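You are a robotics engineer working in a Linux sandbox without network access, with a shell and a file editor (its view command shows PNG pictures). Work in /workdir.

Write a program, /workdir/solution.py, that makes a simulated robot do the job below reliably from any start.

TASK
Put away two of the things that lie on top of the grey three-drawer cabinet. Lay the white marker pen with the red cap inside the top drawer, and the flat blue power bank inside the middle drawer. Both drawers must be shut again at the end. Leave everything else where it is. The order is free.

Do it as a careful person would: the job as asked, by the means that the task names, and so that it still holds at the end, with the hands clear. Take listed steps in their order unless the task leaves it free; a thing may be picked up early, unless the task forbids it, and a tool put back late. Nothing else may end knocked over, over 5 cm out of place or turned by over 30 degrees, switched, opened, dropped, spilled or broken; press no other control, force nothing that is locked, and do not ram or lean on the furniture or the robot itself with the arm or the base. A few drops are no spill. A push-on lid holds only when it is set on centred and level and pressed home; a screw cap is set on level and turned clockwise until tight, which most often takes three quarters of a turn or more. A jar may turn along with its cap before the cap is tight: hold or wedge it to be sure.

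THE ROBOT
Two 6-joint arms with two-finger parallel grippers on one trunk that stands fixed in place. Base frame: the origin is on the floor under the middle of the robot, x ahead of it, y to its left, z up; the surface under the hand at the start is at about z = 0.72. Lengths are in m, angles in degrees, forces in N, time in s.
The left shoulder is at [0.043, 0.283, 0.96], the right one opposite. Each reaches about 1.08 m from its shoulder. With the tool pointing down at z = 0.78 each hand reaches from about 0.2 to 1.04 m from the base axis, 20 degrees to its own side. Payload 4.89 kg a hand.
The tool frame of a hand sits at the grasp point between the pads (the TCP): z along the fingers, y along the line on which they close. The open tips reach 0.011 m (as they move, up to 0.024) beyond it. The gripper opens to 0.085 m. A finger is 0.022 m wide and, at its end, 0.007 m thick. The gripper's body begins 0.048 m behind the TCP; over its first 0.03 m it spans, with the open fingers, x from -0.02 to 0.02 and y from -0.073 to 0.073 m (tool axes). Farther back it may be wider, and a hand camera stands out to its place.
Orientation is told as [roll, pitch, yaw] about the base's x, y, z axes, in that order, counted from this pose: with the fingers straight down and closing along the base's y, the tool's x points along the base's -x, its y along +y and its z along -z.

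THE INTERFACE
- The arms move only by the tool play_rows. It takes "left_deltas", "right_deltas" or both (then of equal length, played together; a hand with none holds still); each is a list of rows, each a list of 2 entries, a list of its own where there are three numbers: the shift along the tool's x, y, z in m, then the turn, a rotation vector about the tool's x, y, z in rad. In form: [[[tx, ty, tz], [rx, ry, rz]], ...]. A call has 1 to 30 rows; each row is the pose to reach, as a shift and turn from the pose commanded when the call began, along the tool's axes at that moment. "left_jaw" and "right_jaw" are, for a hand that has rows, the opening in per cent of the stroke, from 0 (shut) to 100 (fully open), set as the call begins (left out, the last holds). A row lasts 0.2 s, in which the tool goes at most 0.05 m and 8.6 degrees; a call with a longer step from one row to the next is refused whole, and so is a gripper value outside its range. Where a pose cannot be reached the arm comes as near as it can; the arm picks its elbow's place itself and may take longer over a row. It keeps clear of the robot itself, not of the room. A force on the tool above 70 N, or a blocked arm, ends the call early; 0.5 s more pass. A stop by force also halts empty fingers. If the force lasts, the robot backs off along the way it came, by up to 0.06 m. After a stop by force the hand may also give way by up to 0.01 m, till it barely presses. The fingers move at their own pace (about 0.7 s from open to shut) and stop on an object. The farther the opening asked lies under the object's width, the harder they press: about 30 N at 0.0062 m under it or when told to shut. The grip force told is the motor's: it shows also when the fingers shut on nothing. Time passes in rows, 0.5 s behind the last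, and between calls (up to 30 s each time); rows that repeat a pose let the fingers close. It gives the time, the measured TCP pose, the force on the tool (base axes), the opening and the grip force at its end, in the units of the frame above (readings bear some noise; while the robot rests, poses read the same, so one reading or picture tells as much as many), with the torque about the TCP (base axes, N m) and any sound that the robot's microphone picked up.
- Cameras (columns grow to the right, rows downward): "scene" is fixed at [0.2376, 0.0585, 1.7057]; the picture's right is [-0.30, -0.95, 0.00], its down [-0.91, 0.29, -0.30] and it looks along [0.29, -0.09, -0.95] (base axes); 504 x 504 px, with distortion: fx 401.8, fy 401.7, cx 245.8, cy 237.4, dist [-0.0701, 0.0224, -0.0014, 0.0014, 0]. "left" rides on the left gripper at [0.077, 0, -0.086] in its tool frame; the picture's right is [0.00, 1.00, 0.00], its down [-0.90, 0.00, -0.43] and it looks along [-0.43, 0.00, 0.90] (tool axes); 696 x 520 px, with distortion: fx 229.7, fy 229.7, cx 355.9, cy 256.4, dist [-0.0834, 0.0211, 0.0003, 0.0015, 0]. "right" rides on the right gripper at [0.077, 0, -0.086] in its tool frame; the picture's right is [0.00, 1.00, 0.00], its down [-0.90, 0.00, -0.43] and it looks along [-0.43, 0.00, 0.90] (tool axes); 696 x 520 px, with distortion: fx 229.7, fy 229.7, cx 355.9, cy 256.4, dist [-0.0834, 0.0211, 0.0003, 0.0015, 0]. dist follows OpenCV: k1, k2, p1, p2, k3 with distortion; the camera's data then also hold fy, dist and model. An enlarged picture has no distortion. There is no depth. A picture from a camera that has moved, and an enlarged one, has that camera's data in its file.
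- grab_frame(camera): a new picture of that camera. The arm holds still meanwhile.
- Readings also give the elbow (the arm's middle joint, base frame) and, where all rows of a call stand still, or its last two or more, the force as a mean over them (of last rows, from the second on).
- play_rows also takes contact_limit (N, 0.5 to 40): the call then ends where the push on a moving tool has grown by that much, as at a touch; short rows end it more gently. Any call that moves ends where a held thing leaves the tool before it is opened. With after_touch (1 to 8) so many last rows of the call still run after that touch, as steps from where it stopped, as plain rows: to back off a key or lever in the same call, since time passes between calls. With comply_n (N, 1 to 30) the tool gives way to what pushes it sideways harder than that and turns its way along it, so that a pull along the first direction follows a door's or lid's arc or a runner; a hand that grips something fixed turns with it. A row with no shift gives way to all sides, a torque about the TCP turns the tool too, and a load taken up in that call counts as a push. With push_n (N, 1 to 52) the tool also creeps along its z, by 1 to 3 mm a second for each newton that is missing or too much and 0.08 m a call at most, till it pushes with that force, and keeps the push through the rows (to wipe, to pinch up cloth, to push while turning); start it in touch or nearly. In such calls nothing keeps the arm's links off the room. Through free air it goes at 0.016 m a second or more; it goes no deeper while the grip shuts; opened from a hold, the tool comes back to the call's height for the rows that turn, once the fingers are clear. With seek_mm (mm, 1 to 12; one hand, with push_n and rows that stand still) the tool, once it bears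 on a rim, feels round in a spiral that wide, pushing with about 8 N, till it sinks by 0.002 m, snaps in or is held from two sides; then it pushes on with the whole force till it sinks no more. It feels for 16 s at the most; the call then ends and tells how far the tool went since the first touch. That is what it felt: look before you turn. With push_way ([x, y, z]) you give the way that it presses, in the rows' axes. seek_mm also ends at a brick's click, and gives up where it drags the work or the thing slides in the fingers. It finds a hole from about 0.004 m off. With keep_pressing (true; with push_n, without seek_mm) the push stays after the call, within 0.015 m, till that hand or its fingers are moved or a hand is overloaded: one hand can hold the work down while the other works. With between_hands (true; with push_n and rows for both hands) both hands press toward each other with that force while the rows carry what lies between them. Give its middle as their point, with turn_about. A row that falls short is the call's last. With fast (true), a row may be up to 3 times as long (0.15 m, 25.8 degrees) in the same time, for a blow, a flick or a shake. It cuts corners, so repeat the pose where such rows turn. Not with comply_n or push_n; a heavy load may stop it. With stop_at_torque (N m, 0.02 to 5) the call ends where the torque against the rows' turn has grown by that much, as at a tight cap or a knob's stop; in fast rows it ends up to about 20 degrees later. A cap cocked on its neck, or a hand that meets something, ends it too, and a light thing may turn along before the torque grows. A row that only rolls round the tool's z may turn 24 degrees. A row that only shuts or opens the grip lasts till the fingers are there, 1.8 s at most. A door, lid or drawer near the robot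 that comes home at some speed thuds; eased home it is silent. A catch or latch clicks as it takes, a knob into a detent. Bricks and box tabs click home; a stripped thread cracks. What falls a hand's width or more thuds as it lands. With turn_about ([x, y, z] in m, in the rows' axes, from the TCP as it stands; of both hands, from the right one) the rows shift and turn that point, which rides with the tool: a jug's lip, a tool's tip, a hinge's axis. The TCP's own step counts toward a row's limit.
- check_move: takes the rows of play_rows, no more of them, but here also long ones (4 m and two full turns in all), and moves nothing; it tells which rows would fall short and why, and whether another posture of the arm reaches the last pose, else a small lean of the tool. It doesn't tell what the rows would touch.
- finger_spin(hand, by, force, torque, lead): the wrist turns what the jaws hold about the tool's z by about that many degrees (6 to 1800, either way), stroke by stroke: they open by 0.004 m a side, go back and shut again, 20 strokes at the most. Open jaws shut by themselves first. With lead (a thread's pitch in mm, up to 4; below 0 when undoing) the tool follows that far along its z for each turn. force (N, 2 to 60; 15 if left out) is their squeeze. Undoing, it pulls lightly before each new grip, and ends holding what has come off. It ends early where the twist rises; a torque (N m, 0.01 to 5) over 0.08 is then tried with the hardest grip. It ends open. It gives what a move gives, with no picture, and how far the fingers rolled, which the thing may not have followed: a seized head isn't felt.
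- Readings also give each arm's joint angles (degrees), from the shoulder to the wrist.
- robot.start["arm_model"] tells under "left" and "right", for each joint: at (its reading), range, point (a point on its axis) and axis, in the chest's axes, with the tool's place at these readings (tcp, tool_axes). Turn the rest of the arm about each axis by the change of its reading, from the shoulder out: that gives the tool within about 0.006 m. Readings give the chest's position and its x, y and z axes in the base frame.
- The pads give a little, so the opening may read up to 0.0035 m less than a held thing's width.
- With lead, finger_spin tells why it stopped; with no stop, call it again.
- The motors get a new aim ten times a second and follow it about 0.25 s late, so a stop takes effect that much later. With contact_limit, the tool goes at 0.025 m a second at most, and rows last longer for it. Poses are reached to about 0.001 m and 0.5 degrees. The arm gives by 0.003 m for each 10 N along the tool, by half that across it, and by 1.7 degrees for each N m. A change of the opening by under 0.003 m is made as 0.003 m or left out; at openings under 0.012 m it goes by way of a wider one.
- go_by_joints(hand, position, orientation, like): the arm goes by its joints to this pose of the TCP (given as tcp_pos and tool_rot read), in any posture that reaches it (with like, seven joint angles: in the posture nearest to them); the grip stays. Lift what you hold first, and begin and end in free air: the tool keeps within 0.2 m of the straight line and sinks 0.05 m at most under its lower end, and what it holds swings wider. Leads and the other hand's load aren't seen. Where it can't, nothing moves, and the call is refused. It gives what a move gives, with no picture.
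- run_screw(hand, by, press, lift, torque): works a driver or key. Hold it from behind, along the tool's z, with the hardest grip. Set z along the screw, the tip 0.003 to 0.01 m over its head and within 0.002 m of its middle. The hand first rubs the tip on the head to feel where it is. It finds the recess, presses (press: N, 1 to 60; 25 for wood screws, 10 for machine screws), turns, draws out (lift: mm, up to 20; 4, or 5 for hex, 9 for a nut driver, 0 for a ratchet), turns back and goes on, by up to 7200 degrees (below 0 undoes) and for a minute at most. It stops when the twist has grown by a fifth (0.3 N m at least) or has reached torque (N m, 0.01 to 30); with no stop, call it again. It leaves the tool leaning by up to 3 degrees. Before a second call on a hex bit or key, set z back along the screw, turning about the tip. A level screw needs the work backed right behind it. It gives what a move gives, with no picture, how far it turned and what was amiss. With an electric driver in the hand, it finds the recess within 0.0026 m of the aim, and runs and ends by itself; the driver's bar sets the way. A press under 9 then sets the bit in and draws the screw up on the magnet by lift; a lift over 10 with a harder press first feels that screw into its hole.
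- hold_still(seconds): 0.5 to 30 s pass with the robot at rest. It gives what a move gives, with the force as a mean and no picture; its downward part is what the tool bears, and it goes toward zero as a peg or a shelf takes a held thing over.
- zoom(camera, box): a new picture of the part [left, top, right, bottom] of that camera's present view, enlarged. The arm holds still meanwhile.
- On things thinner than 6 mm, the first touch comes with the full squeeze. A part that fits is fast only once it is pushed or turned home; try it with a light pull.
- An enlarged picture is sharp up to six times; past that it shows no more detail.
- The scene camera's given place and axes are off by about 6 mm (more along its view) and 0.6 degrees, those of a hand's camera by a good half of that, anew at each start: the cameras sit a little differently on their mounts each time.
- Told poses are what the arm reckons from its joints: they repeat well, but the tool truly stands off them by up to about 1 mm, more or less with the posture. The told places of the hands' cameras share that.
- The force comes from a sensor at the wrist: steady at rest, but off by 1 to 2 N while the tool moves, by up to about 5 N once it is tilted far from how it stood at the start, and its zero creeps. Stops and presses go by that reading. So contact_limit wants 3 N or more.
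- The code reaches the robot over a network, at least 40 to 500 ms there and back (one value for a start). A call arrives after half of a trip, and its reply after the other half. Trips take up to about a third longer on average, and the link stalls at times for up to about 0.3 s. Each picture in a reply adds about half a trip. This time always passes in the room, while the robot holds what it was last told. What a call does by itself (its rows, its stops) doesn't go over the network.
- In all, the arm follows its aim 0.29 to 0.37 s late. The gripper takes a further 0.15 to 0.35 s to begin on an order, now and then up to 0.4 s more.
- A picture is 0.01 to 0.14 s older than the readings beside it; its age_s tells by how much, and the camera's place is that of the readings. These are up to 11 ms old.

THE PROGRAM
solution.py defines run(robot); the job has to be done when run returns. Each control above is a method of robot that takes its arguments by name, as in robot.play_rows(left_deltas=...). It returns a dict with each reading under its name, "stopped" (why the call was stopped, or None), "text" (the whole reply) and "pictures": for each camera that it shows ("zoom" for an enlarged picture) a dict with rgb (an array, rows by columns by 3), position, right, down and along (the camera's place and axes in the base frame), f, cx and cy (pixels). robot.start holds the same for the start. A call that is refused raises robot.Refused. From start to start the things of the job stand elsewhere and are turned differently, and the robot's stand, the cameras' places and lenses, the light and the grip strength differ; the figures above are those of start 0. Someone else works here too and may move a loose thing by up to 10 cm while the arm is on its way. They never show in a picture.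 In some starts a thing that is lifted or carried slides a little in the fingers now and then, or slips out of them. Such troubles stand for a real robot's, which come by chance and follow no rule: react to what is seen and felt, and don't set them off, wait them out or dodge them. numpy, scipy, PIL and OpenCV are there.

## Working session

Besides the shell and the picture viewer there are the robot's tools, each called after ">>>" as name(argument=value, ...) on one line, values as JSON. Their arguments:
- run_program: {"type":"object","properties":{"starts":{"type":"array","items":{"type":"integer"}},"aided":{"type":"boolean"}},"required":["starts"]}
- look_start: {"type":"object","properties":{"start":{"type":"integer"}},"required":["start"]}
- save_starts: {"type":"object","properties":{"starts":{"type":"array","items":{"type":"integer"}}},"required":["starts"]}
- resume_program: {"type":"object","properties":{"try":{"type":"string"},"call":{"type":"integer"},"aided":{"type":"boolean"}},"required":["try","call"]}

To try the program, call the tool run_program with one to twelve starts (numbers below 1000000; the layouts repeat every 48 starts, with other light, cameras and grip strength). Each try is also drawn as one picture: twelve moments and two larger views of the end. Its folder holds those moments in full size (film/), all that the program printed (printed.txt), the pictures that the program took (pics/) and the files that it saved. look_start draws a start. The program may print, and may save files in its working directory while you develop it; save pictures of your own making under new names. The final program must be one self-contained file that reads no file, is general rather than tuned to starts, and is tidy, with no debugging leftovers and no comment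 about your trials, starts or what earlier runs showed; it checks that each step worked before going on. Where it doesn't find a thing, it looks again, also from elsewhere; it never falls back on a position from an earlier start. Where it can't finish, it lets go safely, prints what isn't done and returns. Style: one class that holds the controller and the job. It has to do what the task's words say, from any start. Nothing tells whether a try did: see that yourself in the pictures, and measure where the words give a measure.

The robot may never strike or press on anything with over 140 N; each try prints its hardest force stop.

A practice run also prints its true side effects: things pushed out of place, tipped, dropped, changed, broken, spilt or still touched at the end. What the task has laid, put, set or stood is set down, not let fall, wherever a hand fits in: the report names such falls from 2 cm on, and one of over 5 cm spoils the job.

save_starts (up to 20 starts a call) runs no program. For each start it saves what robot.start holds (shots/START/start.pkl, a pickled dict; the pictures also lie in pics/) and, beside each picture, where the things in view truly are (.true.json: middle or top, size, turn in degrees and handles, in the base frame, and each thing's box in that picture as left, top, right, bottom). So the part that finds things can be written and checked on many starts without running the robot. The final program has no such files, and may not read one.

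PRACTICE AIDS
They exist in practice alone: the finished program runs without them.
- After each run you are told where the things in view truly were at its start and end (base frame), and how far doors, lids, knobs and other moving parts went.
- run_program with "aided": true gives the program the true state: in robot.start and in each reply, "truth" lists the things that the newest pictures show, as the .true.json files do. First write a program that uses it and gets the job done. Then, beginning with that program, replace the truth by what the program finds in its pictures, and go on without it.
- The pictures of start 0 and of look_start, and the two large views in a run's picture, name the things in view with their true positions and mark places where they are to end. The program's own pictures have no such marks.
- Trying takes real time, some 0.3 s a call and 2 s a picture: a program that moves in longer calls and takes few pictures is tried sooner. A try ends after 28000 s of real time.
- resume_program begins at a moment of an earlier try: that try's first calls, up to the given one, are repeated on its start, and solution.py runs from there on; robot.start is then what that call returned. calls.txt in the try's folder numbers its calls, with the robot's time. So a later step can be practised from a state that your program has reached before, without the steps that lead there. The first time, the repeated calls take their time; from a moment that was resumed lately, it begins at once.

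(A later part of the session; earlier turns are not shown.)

```bash
cd /workdir; mkdir -p dev; cat > dev/common.py <<'E'
import pickle, json, numpy as np, cv2
def load(i):
    s=pickle.load(open(f'/workdir/shots/{i}/start.pkl','rb'))
    T={}
    for c in ('scene','left','right'):
        for t in json.load(open(f'/workdir/shots/{i}/pics/000_{c}.true.json'))['things']:
            T[t['name']]=t
    return s,T
E
cd dev; python3 -c "
from common import *
names=set()
for i in range(48):
    s,T=load(i)
    names|=set(T)
    d=T.get('top gear cabinet drawer'); m=T.get('middle gear cabinet drawer')
    print(i, 'top',d and (d['centre'],d['handles'],round(np.degrees(np.arctan2(d['axis'][1],d['axis'][0]))%360),d['shut_open'],d['now']),'mid',m and (m['centre'][2],m['handles'][0][2],m['now']))
    for n in T:
        if 'drawer' not in n: print('     ',n,T[n]['centre'],T[n]['size'],T[n]['yaw'],T[n]['foot_top_z'][0])
print(names)
" | head -330
python3 -c "
from common import *
for k in range(4):
    ims=[]
    for i in range(12*k,12*k+12):
        s,T=load(i); im=s['pictures']['scene']['rgb'].copy()
        cv2.putText(im,str(i),(5,495),0,1,(255,255,0),2); ims.append(im)
    M=np.vstack([np.hstack(ims[j*4:j*4+4]) for j in range(3)])
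    cv2.imwrite(f'scenes{k}.png',M[...,::-1])
"
```

```text
0 top ([0.802, -0.165, 0.606], [[0.634, 0.002, 0.623]], 135, [0.0, 0.455], 0.0) mid (0.408, 0.441, 0.0)
      marker pen [0.843, -0.283, 0.729] [0.135, 0.02, 0.018] -134.0 0.72
      power bank [1.011, -0.152, 0.728] [0.068, 0.14, 0.016] -132.0 0.72
      torch [0.738, -0.266, 0.742] [0.167, 0.044, 0.044] -129.0 0.72
      highlighter [0.937, -0.426, 0.728] [0.122, 0.017, 0.017] -107.0 0.72
1 top ([0.731, -0.166, 0.606], [[0.564, 0.002, 0.623]], 135, [0.0, 0.455], 0.0) mid (0.408, 0.441, 0.0)
      marker pen [0.795, -0.262, 0.729] [0.135, 0.02, 0.018] -117.0 0.72
      power bank [1.015, -0.274, 0.728] [0.068, 0.14, 0.016] 135.0 0.72
      torch [0.647, -0.199, 0.742] [0.167, 0.044, 0.044] -129.0 0.72
      highlighter [0.846, -0.36, 0.728] [0.122, 0.017, 0.017] -107.0 0.72
      masking tape [0.789, -0.034, 0.732] [0.112, 0.112, 0.025] -136.0 0.72
2 top ([0.802, -0.236, 0.606], [[0.634, -0.069, 0.623]], 135, [0.0, 0.455], 0.0) mid (0.408, 0.441, 0.0)
      marker pen [0.771, -0.041, 0.729] [0.135, 0.02, 0.018] -131.0 0.72
      power bank [0.905, -0.296, 0.728] [0.068, 0.14, 0.016] -55.0 0.72
      torch [0.732, -0.255, 0.742] [0.167, 0.044, 0.044] -129.0 0.72
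      masking tape [0.86, -0.105, 0.732] [0.112, 0.112, 0.025] -136.0 0.72
      highlighter [0.931, -0.416, 0.728] [0.122, 0.017, 0.017] -107.0 0.72
3 top ([0.731, -0.095, 0.606], [[0.564, 0.073, 0.623]], 135, [0.0, 0.455], 0.0) mid (0.408, 0.441, 0.0)
      marker pen [0.725, -0.19, 0.729] [0.135, 0.02, 0.018] 63.0 0.72
      power bank [1.054, -0.191, 0.728] [0.068, 0.14, 0.016] 109.0 0.72
      torch [0.586, -0.114, 0.742] [0.167, 0.044, 0.044] -129.0 0.72
      highlighter [0.786, -0.275, 0.728] [0.122, 0.017, 0.017] -107.0 0.72
      masking tape [0.789, 0.036, 0.732] [0.112, 0.112, 0.025] -136.0 0.72
4 top ([0.767, -0.13, 0.606], [[0.599, 0.037, 0.623]], 135, [0.0, 0.455], 0.0) mid (0.408, 0.441, 0.0)
      marker pen [0.647, -0.145, 0.729] [0.135, 0.02, 0.018] 101.0 0.72
      power bank [0.919, -0.14, 0.728] [0.068, 0.14, 0.016] -161.0 0.72
      torch [0.711, -0.238, 0.742] [0.167, 0.044, 0.044] -129.0 0.72
      masking tape [0.825, 0.001, 0.732] [0.112, 0.112, 0.025] -136.0 0.72
5 top ([0.802, -0.166, 0.606], [[0.634, 0.002, 0.623]], 135, [0.0, 0.455], 0.0) mid (0.408, 0.441, 0.0)
      marker pen [0.724, -0.314, 0.729] [0.135, 0.02, 0.018] 25.0 0.72
      power bank [0.935, -0.209, 0.728] [0.068, 0.14, 0.016] 177.0 0.72
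      torch [0.672, -0.2, 0.742] [0.167, 0.044, 0.044] -129.0 0.72
      highlighter [0.871, -0.361, 0.728] [0.122, 0.017, 0.017] -107.0 0.72
6 top ([0.767, -0.13, 0.606], [[0.599, 0.037, 0.623]], 135, [0.0, 0.455], 0.0) mid (0.408, 0.441, 0.0)
      marker pen [0.711, -0.028, 0.729] [0.135, 0.02, 0.018] -39.0 0.72
      power bank [0.895, -0.215, 0.728] [0.068, 0.14, 0.016] -80.0 0.72
      torch [0.699, -0.227, 0.742] [0.167, 0.044, 0.044] -129.0 0.72
      masking tape [0.825, 0.001, 0.732] [0.112, 0.112, 0.025] -136.0 0.72
      highlighter [0.898, -0.387, 0.728] [0.122, 0.017, 0.017] -107.0 0.72
7 top ([0.802, -0.166, 0.606], [[0.634, 0.002, 0.623]], 135, [0.0, 0.455], 0.0) mid (0.408, 0.441, 0.0)
      marker pen [1.1, -0.291, 0.729] [0.135, 0.02, 0.018] -133.0 0.72
      power bank [1.015, -0.21, 0.728] [0.068, 0.14, 0.016] -46.0 0.72
      torch [0.765, -0.293, 0.742] [0.167, 0.044, 0.044] -129.0 0.72
      masking tape [0.86, -0.034, 0.732] [0.112, 0.112, 0.025] -136.0 0.72
      highlighter [0.964, -0.453, 0.728] [0.122, 0.017, 0.017] -107.0 0.72
8 top ([0.767, -0.201, 0.606], [[0.599, -0.033, 0.623]], 135, [0.0, 0.455], 0.0) mid (0.408, 0.441, 0.0)
      marker pen [0.739, -0.309, 0.729] [0.135, 0.02, 0.018] -120.0 0.72
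      power bank [1.063, -0.275, 0.728] [0.068, 0.14, 0.016] 36.0 0.72
      highlighter [0.817, -0.377, 0.728] [0.122, 0.017, 0.017] -107.0 0.72
      torch [0.618, -0.216, 0.742] [0.167, 0.044, 0.044] -129.0 0.72
      masking tape [0.825, -0.07, 0.732] [0.112, 0.112, 0.025] -136.0 0.72
9 top ([0.838, -0.13, 0.606], [[0.67, 0.037, 0.623]], 135, [0.0, 0.455], 0.0) mid (0.408, 0.441, 0.0)
      marker pen [0.767, -0.186, 0.729] [0.135, 0.02, 0.018] 40.0 0.72
      power bank [0.993, -0.098, 0.728] [0.068, 0.14, 0.016] 129.0 0.72
      torch [0.793, -0.25, 0.742] [0.167, 0.044, 0.044] -129.0 0.72
      masking tape [0.895, 0.001, 0.732] [0.112, 0.112, 0.025] -136.0 0.72
      highlighter [0.991, -0.41, 0.728] [0.122, 0.017, 0.017] -107.0 0.72
10 top ([0.767, -0.13, 0.606], [[0.599, 0.037, 0.623]], 135, [0.0, 0.455], 0.0) mid (0.408, 0.441, 0.0)
      marker pen [0.651, -0.223, 0.729] [0.135, 0.02, 0.018] 35.0 0.72
      power bank [1.042, -0.208, 0.728] [0.068, 0.14, 0.016] -17.0 0.72
      torch [0.604, -0.132, 0.742] [0.167, 0.044, 0.044] -129.0 0.72
      highlighter [0.803, -0.293, 0.728] [0.122, 0.017, 0.017] -107.0 0.72
      masking tape [0.825, 0.001, 0.732] [0.112, 0.112, 0.025] -136.0 0.72
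11 top ([0.767, -0.201, 0.606], [[0.599, -0.033, 0.623]], 135, [0.0, 0.455], 0.0) mid (0.408, 0.441, 0.0)
      marker pen [0.919, -0.181, 0.729] [0.135, 0.02, 0.018] -51.0 0.72
      power bank [1.035, -0.311, 0.728] [0.068, 0.14, 0.016] 75.0 0.72
      torch [0.63, -0.228, 0.742] [0.167, 0.044, 0.044] -129.0 0.72
      highlighter [0.829, -0.389, 0.728] [0.122, 0.017, 0.017] -107.0 0.72
      masking tape [0.825, -0.069, 0.732] [0.112, 0.112, 0.025] -136.0 0.72
12 top ([0.731, -0.166, 0.606], [[0.564, 0.002, 0.623]], 135, [0.0, 0.455], 0.0) mid (0.408, 0.441, 0.0)
      marker pen [0.659, -0.362, 0.729] [0.135, 0.02, 0.018] 118.0 0.72
      power bank [1.024, -0.212, 0.728] [0.068, 0.14, 0.016] -75.0 0.72
      torch [0.653, -0.193, 0.742] [0.167, 0.044, 0.044] -129.0 0.72
      masking tape [0.789, -0.034, 0.732] [0.112, 0.112, 0.025] -136.0 0.72
      highlighter [0.852, -0.354, 0.728] [0.122, 0.017, 0.017] -107.0 0.72
13 top ([0.802, -0.166, 0.606], [[0.634, 0.002, 0.623]], 135, [0.0, 0.455], 0.0) mid (0.408, 0.441, 0.0)
      marker pen [0.848, -0.2, 0.729] [0.135, 0.02, 0.018] 115.0 0.72
      power bank [0.977, -0.172, 0.728] [0.068, 0.14, 0.016] 48.0 0.72
      torch [0.673, -0.243, 0.742] [0.167, 0.044, 0.044] -129.0 0.72
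      highlighter [0.873, -0.404, 0.728] [0.122, 0.017, 0.017] -107.0 0.72
      masking tape [0.86, -0.034, 0.732] [0.112, 0.112, 0.025] -136.0 0.72
14 top ([0.834, 0.1, 0.606], [[0.597, 0.1, 0.623]], 180, [0.0, 0.455], 0.0) mid (0.408, 0.441, 0.0)
      marker pen [1.001, -0.006, 0.729] [0.135, 0.02, 0.018] 118.0 0.72
      power bank [1.012, 0.211, 0.728] [0.068, 0.14, 0.016] -116.0 0.72
      masking tape [0.782, 0.234, 0.732] [0.112, 0.112, 0.025] -91.0 0.72
      torch [0.878, -0.016, 0.742] [0.167, 0.044, 0.044] -84.0 0.72
15 top ([0.767, -0.13, 0.606], [[0.599, 0.038, 0.623]], 135, [0.0, 0.455], 0.0) mid (0.408, 0.441, 0.0)
      marker pen [0.75, -0.237, 0.729] [0.135, 0.02, 0.018] -118.0 0.72
      power bank [0.991, -0.128, 0.728] [0.068, 0.14, 0.016] 180.0 0.72
      torch [0.691, -0.155, 0.742] [0.167, 0.044, 0.044] -129.0 0.72
      highlighter [0.89, -0.316, 0.728] [0.122, 0.017, 0.017] -107.0 0.72
      masking tape [0.825, 0.001, 0.732] [0.112, 0.112, 0.025] -136.0 0.72
16 top ([0.884, 0.25, 0.606], [[0.647, 0.25, 0.623]], 180, [0.0, 0.455], 0.0) mid (0.408, 0.441, 0.0)
      marker pen [1.073, 0.257, 0.729] [0.135, 0.02, 0.018] 130.0 0.72
      power bank [1.116, 0.404, 0.728] [0.068, 0.14, 0.016] 175.0 0.72
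      masking tape [0.832, 0.384, 0.732] [0.112, 0.112, 0.025] -91.0 0.72
17 top ([0.767, -0.13, 0.606], [[0.599, 0.037, 0.623]], 135, [0.0, 0.455], 0.0) mid (0.408, 0.441, 0.0)
      marker pen [0.721, -0.143, 0.729] [0.135, 0.02, 0.018] -123.0 0.72
      power bank [0.88, -0.214, 0.728] [0.068, 0.14, 0.016] 50.0 0.72
      torch [0.614, -0.141, 0.742] [0.167, 0.044, 0.044] -129.0 0.72
      highlighter [0.813, -0.303, 0.728] [0.122, 0.017, 0.017] -107.0 0.72
      masking tape [0.825, 0.001, 0.732] [0.112, 0.112, 0.025] -136.0 0.72
18 top ([0.873, -0.165, 0.606], [[0.705, 0.002, 0.623]], 135, [0.0, 0.455], 0.0) mid (0.408, 0.441, 0.0)
      marker pen [0.859, -0.217, 0.729] [0.135, 0.02, 0.018] -93.0 0.72
      power bank [1.03, -0.278, 0.728] [0.068, 0.14, 0.016] 32.0 0.72
      torch [0.714, -0.171, 0.742] [0.167, 0.044, 0.044] -129.0 0.72
      highlighter [0.914, -0.332, 0.728] [0.122, 0.017, 0.017] -107.0 0.72
19 top ([0.731, -0.307, 0.606], [[0.564, -0.139, 0.623]], 135, [0.0, 0.455], 0.0) mid (0.408, 0.441, 0.0)
      marker pen [0.777, -0.47, 0.729] [0.135, 0.02, 0.018] 106.0 0.72
      power bank [1.037, -0.394, 0.728] [0.068, 0.14, 0.016] 119.0 0.72
      torch [0.666, -0.406, 0.742] [0.167, 0.044, 0.044] -129.0 0.72
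      masking tape [0.789, -0.176, 0.732] [0.112, 0.112, 0.025] -136.0 0.72
      highlighter [0.865, -0.566, 0.728] [0.122, 0.017, 0.017] -107.0 0.72
20 top ([0.731, -0.095, 0.606], [[0.564, 0.073, 0.623]], 135, [0.0, 0.455], 0.0) mid (0.408, 0.441, 0.0)
      marker pen [0.658, -0.217, 0.729] [0.135, 0.02, 0.018] -97.0 0.72
      power bank [1.001, -0.137, 0.728] [0.068, 0.14, 0.016] 97.0 0.72
      highlighter [0.764, -0.253, 0.728] [0.122, 0.017, 0.017] -107.0 0.72
      torch [0.564, -0.092, 0.742] [0.167, 0.044, 0.044] -129.0 0.72
      masking tape [0.789, 0.036, 0.732] [0.112, 0.112, 0.025] -136.0 0.72
21 top ([0.873, -0.166, 0.606], [[0.705, 0.002, 0.623]], 135, [0.0, 0.455], 0.0) mid (0.408, 0.441, 0.0)
      marker pen [1.059, -0.342, 0.729] [0.135, 0.02, 0.018] 59.0 0.72
      power bank [1.025, -0.226, 0.728] [0.068, 0.14, 0.016] 157.0 0.72
      torch [0.735, -0.192, 0.742] [0.167, 0.044, 0.044] -129.0 0.72
      highlighter [0.934, -0.353, 0.728] [0.122, 0.017, 0.017] -107.0 0.72
      masking tape [0.931, -0.034, 0.732] [0.112, 0.112, 0.025] -136.0 0.72
22 top ([0.873, -0.166, 0.606], [[0.705, 0.002, 0.623]], 135, [0.0, 0.455], 0.0) mid (0.408, 0.441, 0.0)
      marker pen [0.921, -0.193, 0.729] [0.135, 0.02, 0.018] 154.0 0.72
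      power bank [1.081, -0.18, 0.728] [0.068, 0.14, 0.016] -144.0 0.72
      torch [0.787, -0.244, 0.742] [0.167, 0.044, 0.044] -129.0 0.72
      masking tape [0.931, -0.034, 0.732] [0.112, 0.112, 0.025] -136.0 0.72
      highlighter [0.986, -0.404, 0.728] [0.122, 0.017, 0.017] -107.0 0.72
23 top ([0.802, -0.236, 0.606], [[0.634, -0.069, 0.623]], 135, [0.0, 0.455], 0.0) mid (0.408, 0.441, 0.0)
      marker pen [0.899, -0.304, 0.729] [0.135, 0.02, 0.018] 155.0 0.72
      power bank [1.06, -0.394, 0.728] [0.068, 0.14, 0.016] -73.0 0.72
      torch [0.638, -0.236, 0.742] [0.167, 0.044, 0.044] -129.0 0.72
      highlighter [0.837, -0.397, 0.728] [0.122, 0.017, 0.017] -107.0 0.72
      masking tape [0.86, -0.105, 0.732] [0.112, 0.112, 0.025] -136.0 0.72
24 top ([0.802, -0.165, 0.606], [[0.634, 0.002, 0.623]], 135, [0.0, 0.455], 0.0) mid (0.408, 0.441, 0.0)
      marker pen [0.855, -0.193, 0.729] [0.135, 0.02, 0.018] 140.0 0.72
      power bank [1.026, -0.152, 0.728] [0.068, 0.14, 0.016] -155.0 0.72
      torch [0.661, -0.189, 0.742] [0.167, 0.044, 0.044] -129.0 0.72
      highlighter [0.86, -0.349, 0.728] [0.122, 0.017, 0.017] -107.0 0.72
      masking tape [0.86, -0.034, 0.732] [0.112, 0.112, 0.025] -136.0 0.72
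25 top ([0.834, 0.1, 0.606], [[0.597, 0.1, 0.623]], 180, [0.0, 0.455], 0.0) mid (0.408, 0.441, 0.0)
      marker pen [1.024, 0.247, 0.729] [0.135, 0.02, 0.018] 86.0 0.72
      power bank [0.922, -0.029, 0.728] [0.068, 0.14, 0.016] 75.0 0.72
      masking tape [0.782, 0.234, 0.732] [0.112, 0.112, 0.025] -91.0 0.72
      torch [0.798, -0.051, 0.742] [0.167, 0.044, 0.044] -84.0 0.72
      sealed album [0.985, 0.65, 0.902] [0.313, 0.313, 0.005] 1.0 0.9
26 top ([0.884, 0.15, 0.606], [[0.647, 0.15, 0.623]], 180, [0.0, 0.455], 0.0) mid (0.408, 0.441, 0.0)
      marker pen [1.082, 0.178, 0.729] [0.135, 0.02, 0.018] 1.0 0.72
      power bank [1.056, 0.266, 0.728] [0.068, 0.14, 0.016] -103.0 0.72
      masking tape [0.832, 0.284, 0.732] [0.112, 0.112, 0.025] -91.0 0.72
27 top ([0.767, -0.201, 0.606], [[0.599, -0.033, 0.623]], 135, [0.0, 0.455], 0.0) mid (0.408, 0.441, 0.0)
      marker pen [0.728, -0.211, 0.729] [0.135, 0.02, 0.018] -132.0 0.72
      power bank [0.946, -0.171, 0.728] [0.068, 0.14, 0.016] -141.0 0.72
      torch [0.728, -0.326, 0.742] [0.167, 0.044, 0.044] -129.0 0.72
      masking tape [0.825, -0.07, 0.732] [0.112, 0.112, 0.025] -136.0 0.72
28 top ([0.767, -0.13, 0.606], [[0.599, 0.037, 0.623]], 135, [0.0, 0.455], 0.0) mid (0.408, 0.441, 0.0)
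      marker pen [0.771, -0.304, 0.729] [0.135, 0.02, 0.018] -85.0 0.72
      power bank [1.085, -0.227, 0.728] [0.068, 0.14, 0.016] 160.0 0.72
      torch [0.702, -0.23, 0.742] [0.167, 0.044, 0.044] -129.0 0.72
      masking tape [0.825, 0.001, 0.732] [0.112, 0.112, 0.025] -136.0 0.72
      highlighter [0.901, -0.39, 0.728] [0.122, 0.017, 0.017] -107.0 0.72
29 top ([0.802, -0.448, 0.606], [[0.634, -0.28, 0.623]], 135, [0.0, 0.455], 0.0) mid (0.408, 0.441, 0.0)
      marker pen [0.835, -0.636, 0.729] [0.135, 0.02, 0.018] 52.0 0.72
      power bank [0.98, -0.456, 0.728] [0.068, 0.14, 0.016] -112.0 0.72
      torch [0.73, -0.54, 0.742] [0.167, 0.044, 0.044] -129.0 0.72
30 top ([0.767, -0.13, 0.606], [[0.599, 0.037, 0.623]], 135, [0.0, 0.455], 0.0) mid (0.408, 0.441, 0.0)
      marker pen [0.771, -0.175, 0.729] [0.135, 0.02, 0.018] -22.0 0.72
      power bank [0.958, -0.216, 0.728] [0.068, 0.14, 0.016] -135.0 0.72
      torch [0.612, -0.14, 0.742] [0.167, 0.044, 0.044] -129.0 0.72
      masking tape [0.825, 0.001, 0.732] [0.112, 0.112, 0.025] -136.0 0.72
      highlighter [0.811, -0.301, 0.728] [0.122, 0.017, 0.017] -107.0 0.72
31 top ([0.802, -0.165, 0.606], [[0.634, 0.002, 0.623]], 135, [0.0, 0.455], 0.0) mid (0.408, 0.441, 0.0)
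      marker pen [0.709, -0.321, 0.729] [0.135, 0.02, 0.018] -88.0 0.72
      power bank [1.057, -0.275, 0.728] [0.068, 0.14, 0.016] -138.0 0.72
      torch [0.67, -0.197, 0.742] [0.167, 0.044, 0.044] -129.0 0.72
      highlighter [0.868, -0.357, 0.728] [0.122, 0.017, 0.017] -107.0 0.72
      masking tape [0.86, -0.034, 0.732] [0.112, 0.112, 0.025] -136.0 0.72
32 top ([0.838, -0.201, 0.606], [[0.67, -0.033, 0.623]], 135, [0.0, 0.455], 0.0) mid (0.408, 0.441, 0.0)
      marker pen [0.964, -0.178, 0.729] [0.135, 0.02, 0.018] -174.0 0.72
      power bank [0.933, -0.378, 0.728] [0.068, 0.14, 0.016] 129.0 0.72
      torch [0.779, -0.306, 0.742] [0.167, 0.044, 0.044] -129.0 0.72
      masking tape [0.895, -0.07, 0.732] [0.112, 0.112, 0.025] -136.0 0.72
      highlighter [0.977, -0.467, 0.728] [0.122, 0.017, 0.017] -107.0 0.72
33 top ([0.834, 0.1, 0.606], [[0.597, 0.1, 0.623]], 180, [0.0, 0.455], 0.0) mid (0.408, 0.441, 0.0)
      marker pen [1.009, 0.076, 0.729] [0.135, 0.02, 0.018] 167.0 0.72
      power bank [1.029, 0.252, 0.728] [0.068, 0.14, 0.016] -89.0 0.72
      masking tape [0.782, 0.234, 0.732] [0.112, 0.112, 0.025] -91.0 0.72
      torch [0.885, -0.016, 0.742] [0.167, 0.044, 0.044] -84.0 0.72
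34 top ([0.802, -0.165, 0.606], [[0.634, 0.002, 0.623]], 135, [0.0, 0.455], 0.0) mid (0.408, 0.441, 0.0)
      marker pen [0.952, -0.196, 0.729] [0.135, 0.02, 0.018] 115.0 0.72
      power bank [1.09, -0.22, 0.728] [0.068, 0.14, 0.016] -133.0 0.72
      torch [0.733, -0.261, 0.742] [0.167, 0.044, 0.044] -129.0 0.72
      masking tape [0.86, -0.034, 0.732] [0.112, 0.112, 0.025] -136.0 0.72
      highlighter [0.932, -0.421, 0.728] [0.122, 0.017, 0.017] -107.0 0.72
35 top ([0.802, -0.166, 0.606], [[0.634, 0.002, 0.623]], 135, [0.0, 0.455], 0.0) mid (0.408, 0.441, 0.0)
      marker pen [0.816, -0.32, 0.729] [0.135, 0.02, 0.018] 73.0 0.72
      power bank [0.976, -0.137, 0.728] [0.068, 0.14, 0.016] 18.0 0.72
      torch [0.725, -0.253, 0.742] [0.167, 0.044, 0.044] -129.0 0.72
      masking tape [0.86, -0.034, 0.732] [0.112, 0.112, 0.025] -136.0 0.72
      highlighter [0.925, -0.414, 0.728] [0.122, 0.017, 0.017] -107.0 0.72
36 top ([0.767, -0.13, 0.606], [[0.599, 0.037, 0.623]], 135, [0.0, 0.455], 0.0) mid (0.408, 0.441, 0.0)
      marker pen [0.778, -0.233, 0.729] [0.135, 0.02, 0.018] -158.0 0.72
      power bank [0.996, -0.202, 0.728] [0.068, 0.14, 0.016] 145.0 0.72
      torch [0.628, -0.156, 0.742] [0.167, 0.044, 0.044] -129.0 0.72
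      highlighter [0.827, -0.316, 0.728] [0.122, 0.017, 0.017] -107.0 0.72
      masking tape [0.825, 0.001, 0.732] [0.112, 0.112, 0.025] -136.0 0.72
37 top ([0.731, -0.236, 0.606], [[0.564, -0.069, 0.623]], 135, [0.0, 0.455], 0.0) mid (0.408, 0.441, 0.0)
      marker pen [0.675, -0.37, 0.729] [0.135, 0.02, 0.018] 26.0 0.72
      power bank [0.993, -0.312, 0.728] [0.068, 0.14, 0.016] -99.0 0.72
      torch [0.654, -0.262, 0.742] [0.167, 0.044, 0.044] -129.0 0.72
      highlighter [0.853, -0.424, 0.728] [0.122, 0.017, 0.017] -107.0 0.72
      masking tape [0.789, -0.105, 0.732] [0.112, 0.112, 0.025] -136.0 0.72
38 top ([0.767, -0.201, 0.606], [[0.599, -0.033, 0.623]], 135, [0.0, 0.455], 0.0) mid (0.408, 0.441, 0.0)
      marker pen [0.742, -0.152, 0.729] [0.135, 0.02, 0.018] -59.0 0.72
      power bank [1.091, -0.276, 0.728] [0.068, 0.14, 0.016] -37.0 0.72
      torch [0.697, -0.296, 0.742] [0.167, 0.044, 0.044] -129.0 0.72
      masking tape [0.825, -0.07, 0.732] [0.112, 0.112, 0.025] -136.0 0.72
39 top ([0.767, -0.201, 0.606], [[0.599, -0.033, 0.623]], 135, [0.0, 0.455], 0.0) mid (0.408, 0.441, 0.0)
      marker pen [0.721, -0.122, 0.729] [0.135, 0.02, 0.018] 133.0 0.72
      power bank [1.042, -0.27, 0.728] [0.068, 0.14, 0.016] -39.0 0.72
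      torch [0.682, -0.281, 0.742] [0.167, 0.044, 0.044] -129.0 0.72
      highlighter [0.882, -0.442, 0.728] [0.122, 0.017, 0.017] -107.0 0.72
      masking tape [0.825, -0.07, 0.732] [0.112, 0.112, 0.025] -136.0 0.72
40 top ([0.802, -0.236, 0.606], [[0.634, -0.068, 0.623]], 135, [0.0, 0.455], 0.0) mid (0.408, 0.441, 0.0)
      marker pen [0.697, -0.151, 0.729] [0.135, 0.02, 0.018] 79.0 0.72
      power bank [1.035, -0.347, 0.728] [0.068, 0.14, 0.016] 12.0 0.72
      torch [0.669, -0.318, 0.742] [0.167, 0.044, 0.044] -129.0 0.72
      masking tape [0.86, -0.105, 0.732] [0.112, 0.112, 0.025] -136.0 0.72
      highlighter [0.869, -0.479, 0.728] [0.122, 0.017, 0.017] -107.0 0.72
41 top ([0.802, -0.166, 0.606], [[0.634, 0.002, 0.623]], 135, [0.0, 0.455], 0.0) mid (0.408, 0.441, 0.0)
      marker pen [0.798, -0.293, 0.729] [0.135, 0.02, 0.018] -136.0 0.72
      power bank [1.017, -0.163, 0.728] [0.068, 0.14, 0.016] -28.0 0.72
      torch [0.724, -0.252, 0.742] [0.167, 0.044, 0.044] -129.0 0.72
      highlighter [0.923, -0.412, 0.728] [0.122, 0.017, 0.017] -107.0 0.72
      masking tape [0.86, -0.034, 0.732] [0.112, 0.112, 0.025] -136.0 0.72
42 top ([0.731, -0.166, 0.606], [[0.564, 0.002, 0.623]], 135, [0.0, 0.455], 0.0) mid (0.408, 0.441, 0.0)
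      marker pen [0.809, -0.281, 0.729] [0.135, 0.02, 0.018] 18.0 0.72
      power bank [1.027, -0.251, 0.728] [0.068, 0.14, 0.016] 134.0 0.72
      torch [0.675, -0.274, 0.742] [0.167, 0.044, 0.044] -129.0 0.72
      masking tape [0.789, -0.034, 0.732] [0.112, 0.112, 0.025] -136.0 0.72
43 top ([0.802, -0.236, 0.606], [[0.634, -0.068, 0.623]], 135, [0.0, 0.455], 0.0) mid (0.408, 0.441, 0.0)
      marker pen [0.843, -0.287, 0.729] [0.135, 0.02, 0.018] 74.0 0.72
      power bank [1.06, -0.253, 0.728] [0.068, 0.14, 0.016] -86.0 0.72
      torch [0.719, -0.268, 0.742] [0.167, 0.044, 0.044] -129.0 0.72
44 top ([0.802, -0.166, 0.606], [[0.634, 0.002, 0.623]], 135, [0.0, 0.455], 0.0) mid (0.408, 0.441, 0.0)
      marker pen [0.822, -0.314, 0.729] [0.135, 0.02, 0.018] 95.0 0.72
      power bank [1.037, -0.139, 0.728] [0.068, 0.14, 0.016] 62.0 0.72
      torch [0.729, -0.257, 0.742] [0.167, 0.044, 0.044] -129.0 0.72
45 top ([0.5, -0.634, 0.606], [[0.5, -0.397, 0.623]], 90, [0.0, 0.455], 0.0) mid (0.408, 0.441, 0.0)
      marker pen [0.561, -0.897, 0.729] [0.135, 0.02, 0.018] 96.0 0.72
      power bank [0.519, -0.681, 0.728] [0.068, 0.14, 0.016] 0.0 0.72
      highlighter [0.357, -0.853, 0.728] [0.122, 0.017, 0.017] -152.0 0.72
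      torch [0.33, -0.598, 0.742] [0.167, 0.044, 0.044] -174.0 0.72
      masking tape [0.634, -0.582, 0.732] [0.112, 0.112, 0.025] 179.0 0.72
46 top ([0.732, -0.236, 0.606], [[0.564, -0.068, 0.623]], 135, [0.0, 0.455], 0.0) mid (0.408, 0.441, 0.0)
      marker pen [0.943, -0.258, 0.729] [0.135, 0.02, 0.018] 177.0 0.72
      power bank [1.064, -0.331, 0.728] [0.068, 0.14, 0.016] -33.0 0.72
      torch [0.661, -0.256, 0.742] [0.167, 0.044, 0.044] -129.0 0.72
      highlighter [0.86, -0.417, 0.728] [0.122, 0.017, 0.017] -107.0 0.72
      masking tape [0.789, -0.105, 0.732] [0.112, 0.112, 0.025] -136.0 0.72
47 top ([0.838, -0.13, 0.606], [[0.67, 0.037, 0.623]], 135, [0.0, 0.455], 0.0) mid (0.408, 0.441, 0.0)
      marker pen [0.81, -0.26, 0.729] [0.135, 0.02, 0.018] -140.0 0.72
      power bank [1.049, -0.281, 0.728] [0.068, 0.14, 0.016] -72.0 0.72
      torch [0.693, -0.223, 0.742] [0.167, 0.044, 0.044] -129.0 0.72
{'sealed album', 'marker pen', 'highlighter', 'top gear cabinet drawer', 'power bank', 'torch', 'middle gear cabinet drawer', 'masking tape'}
```

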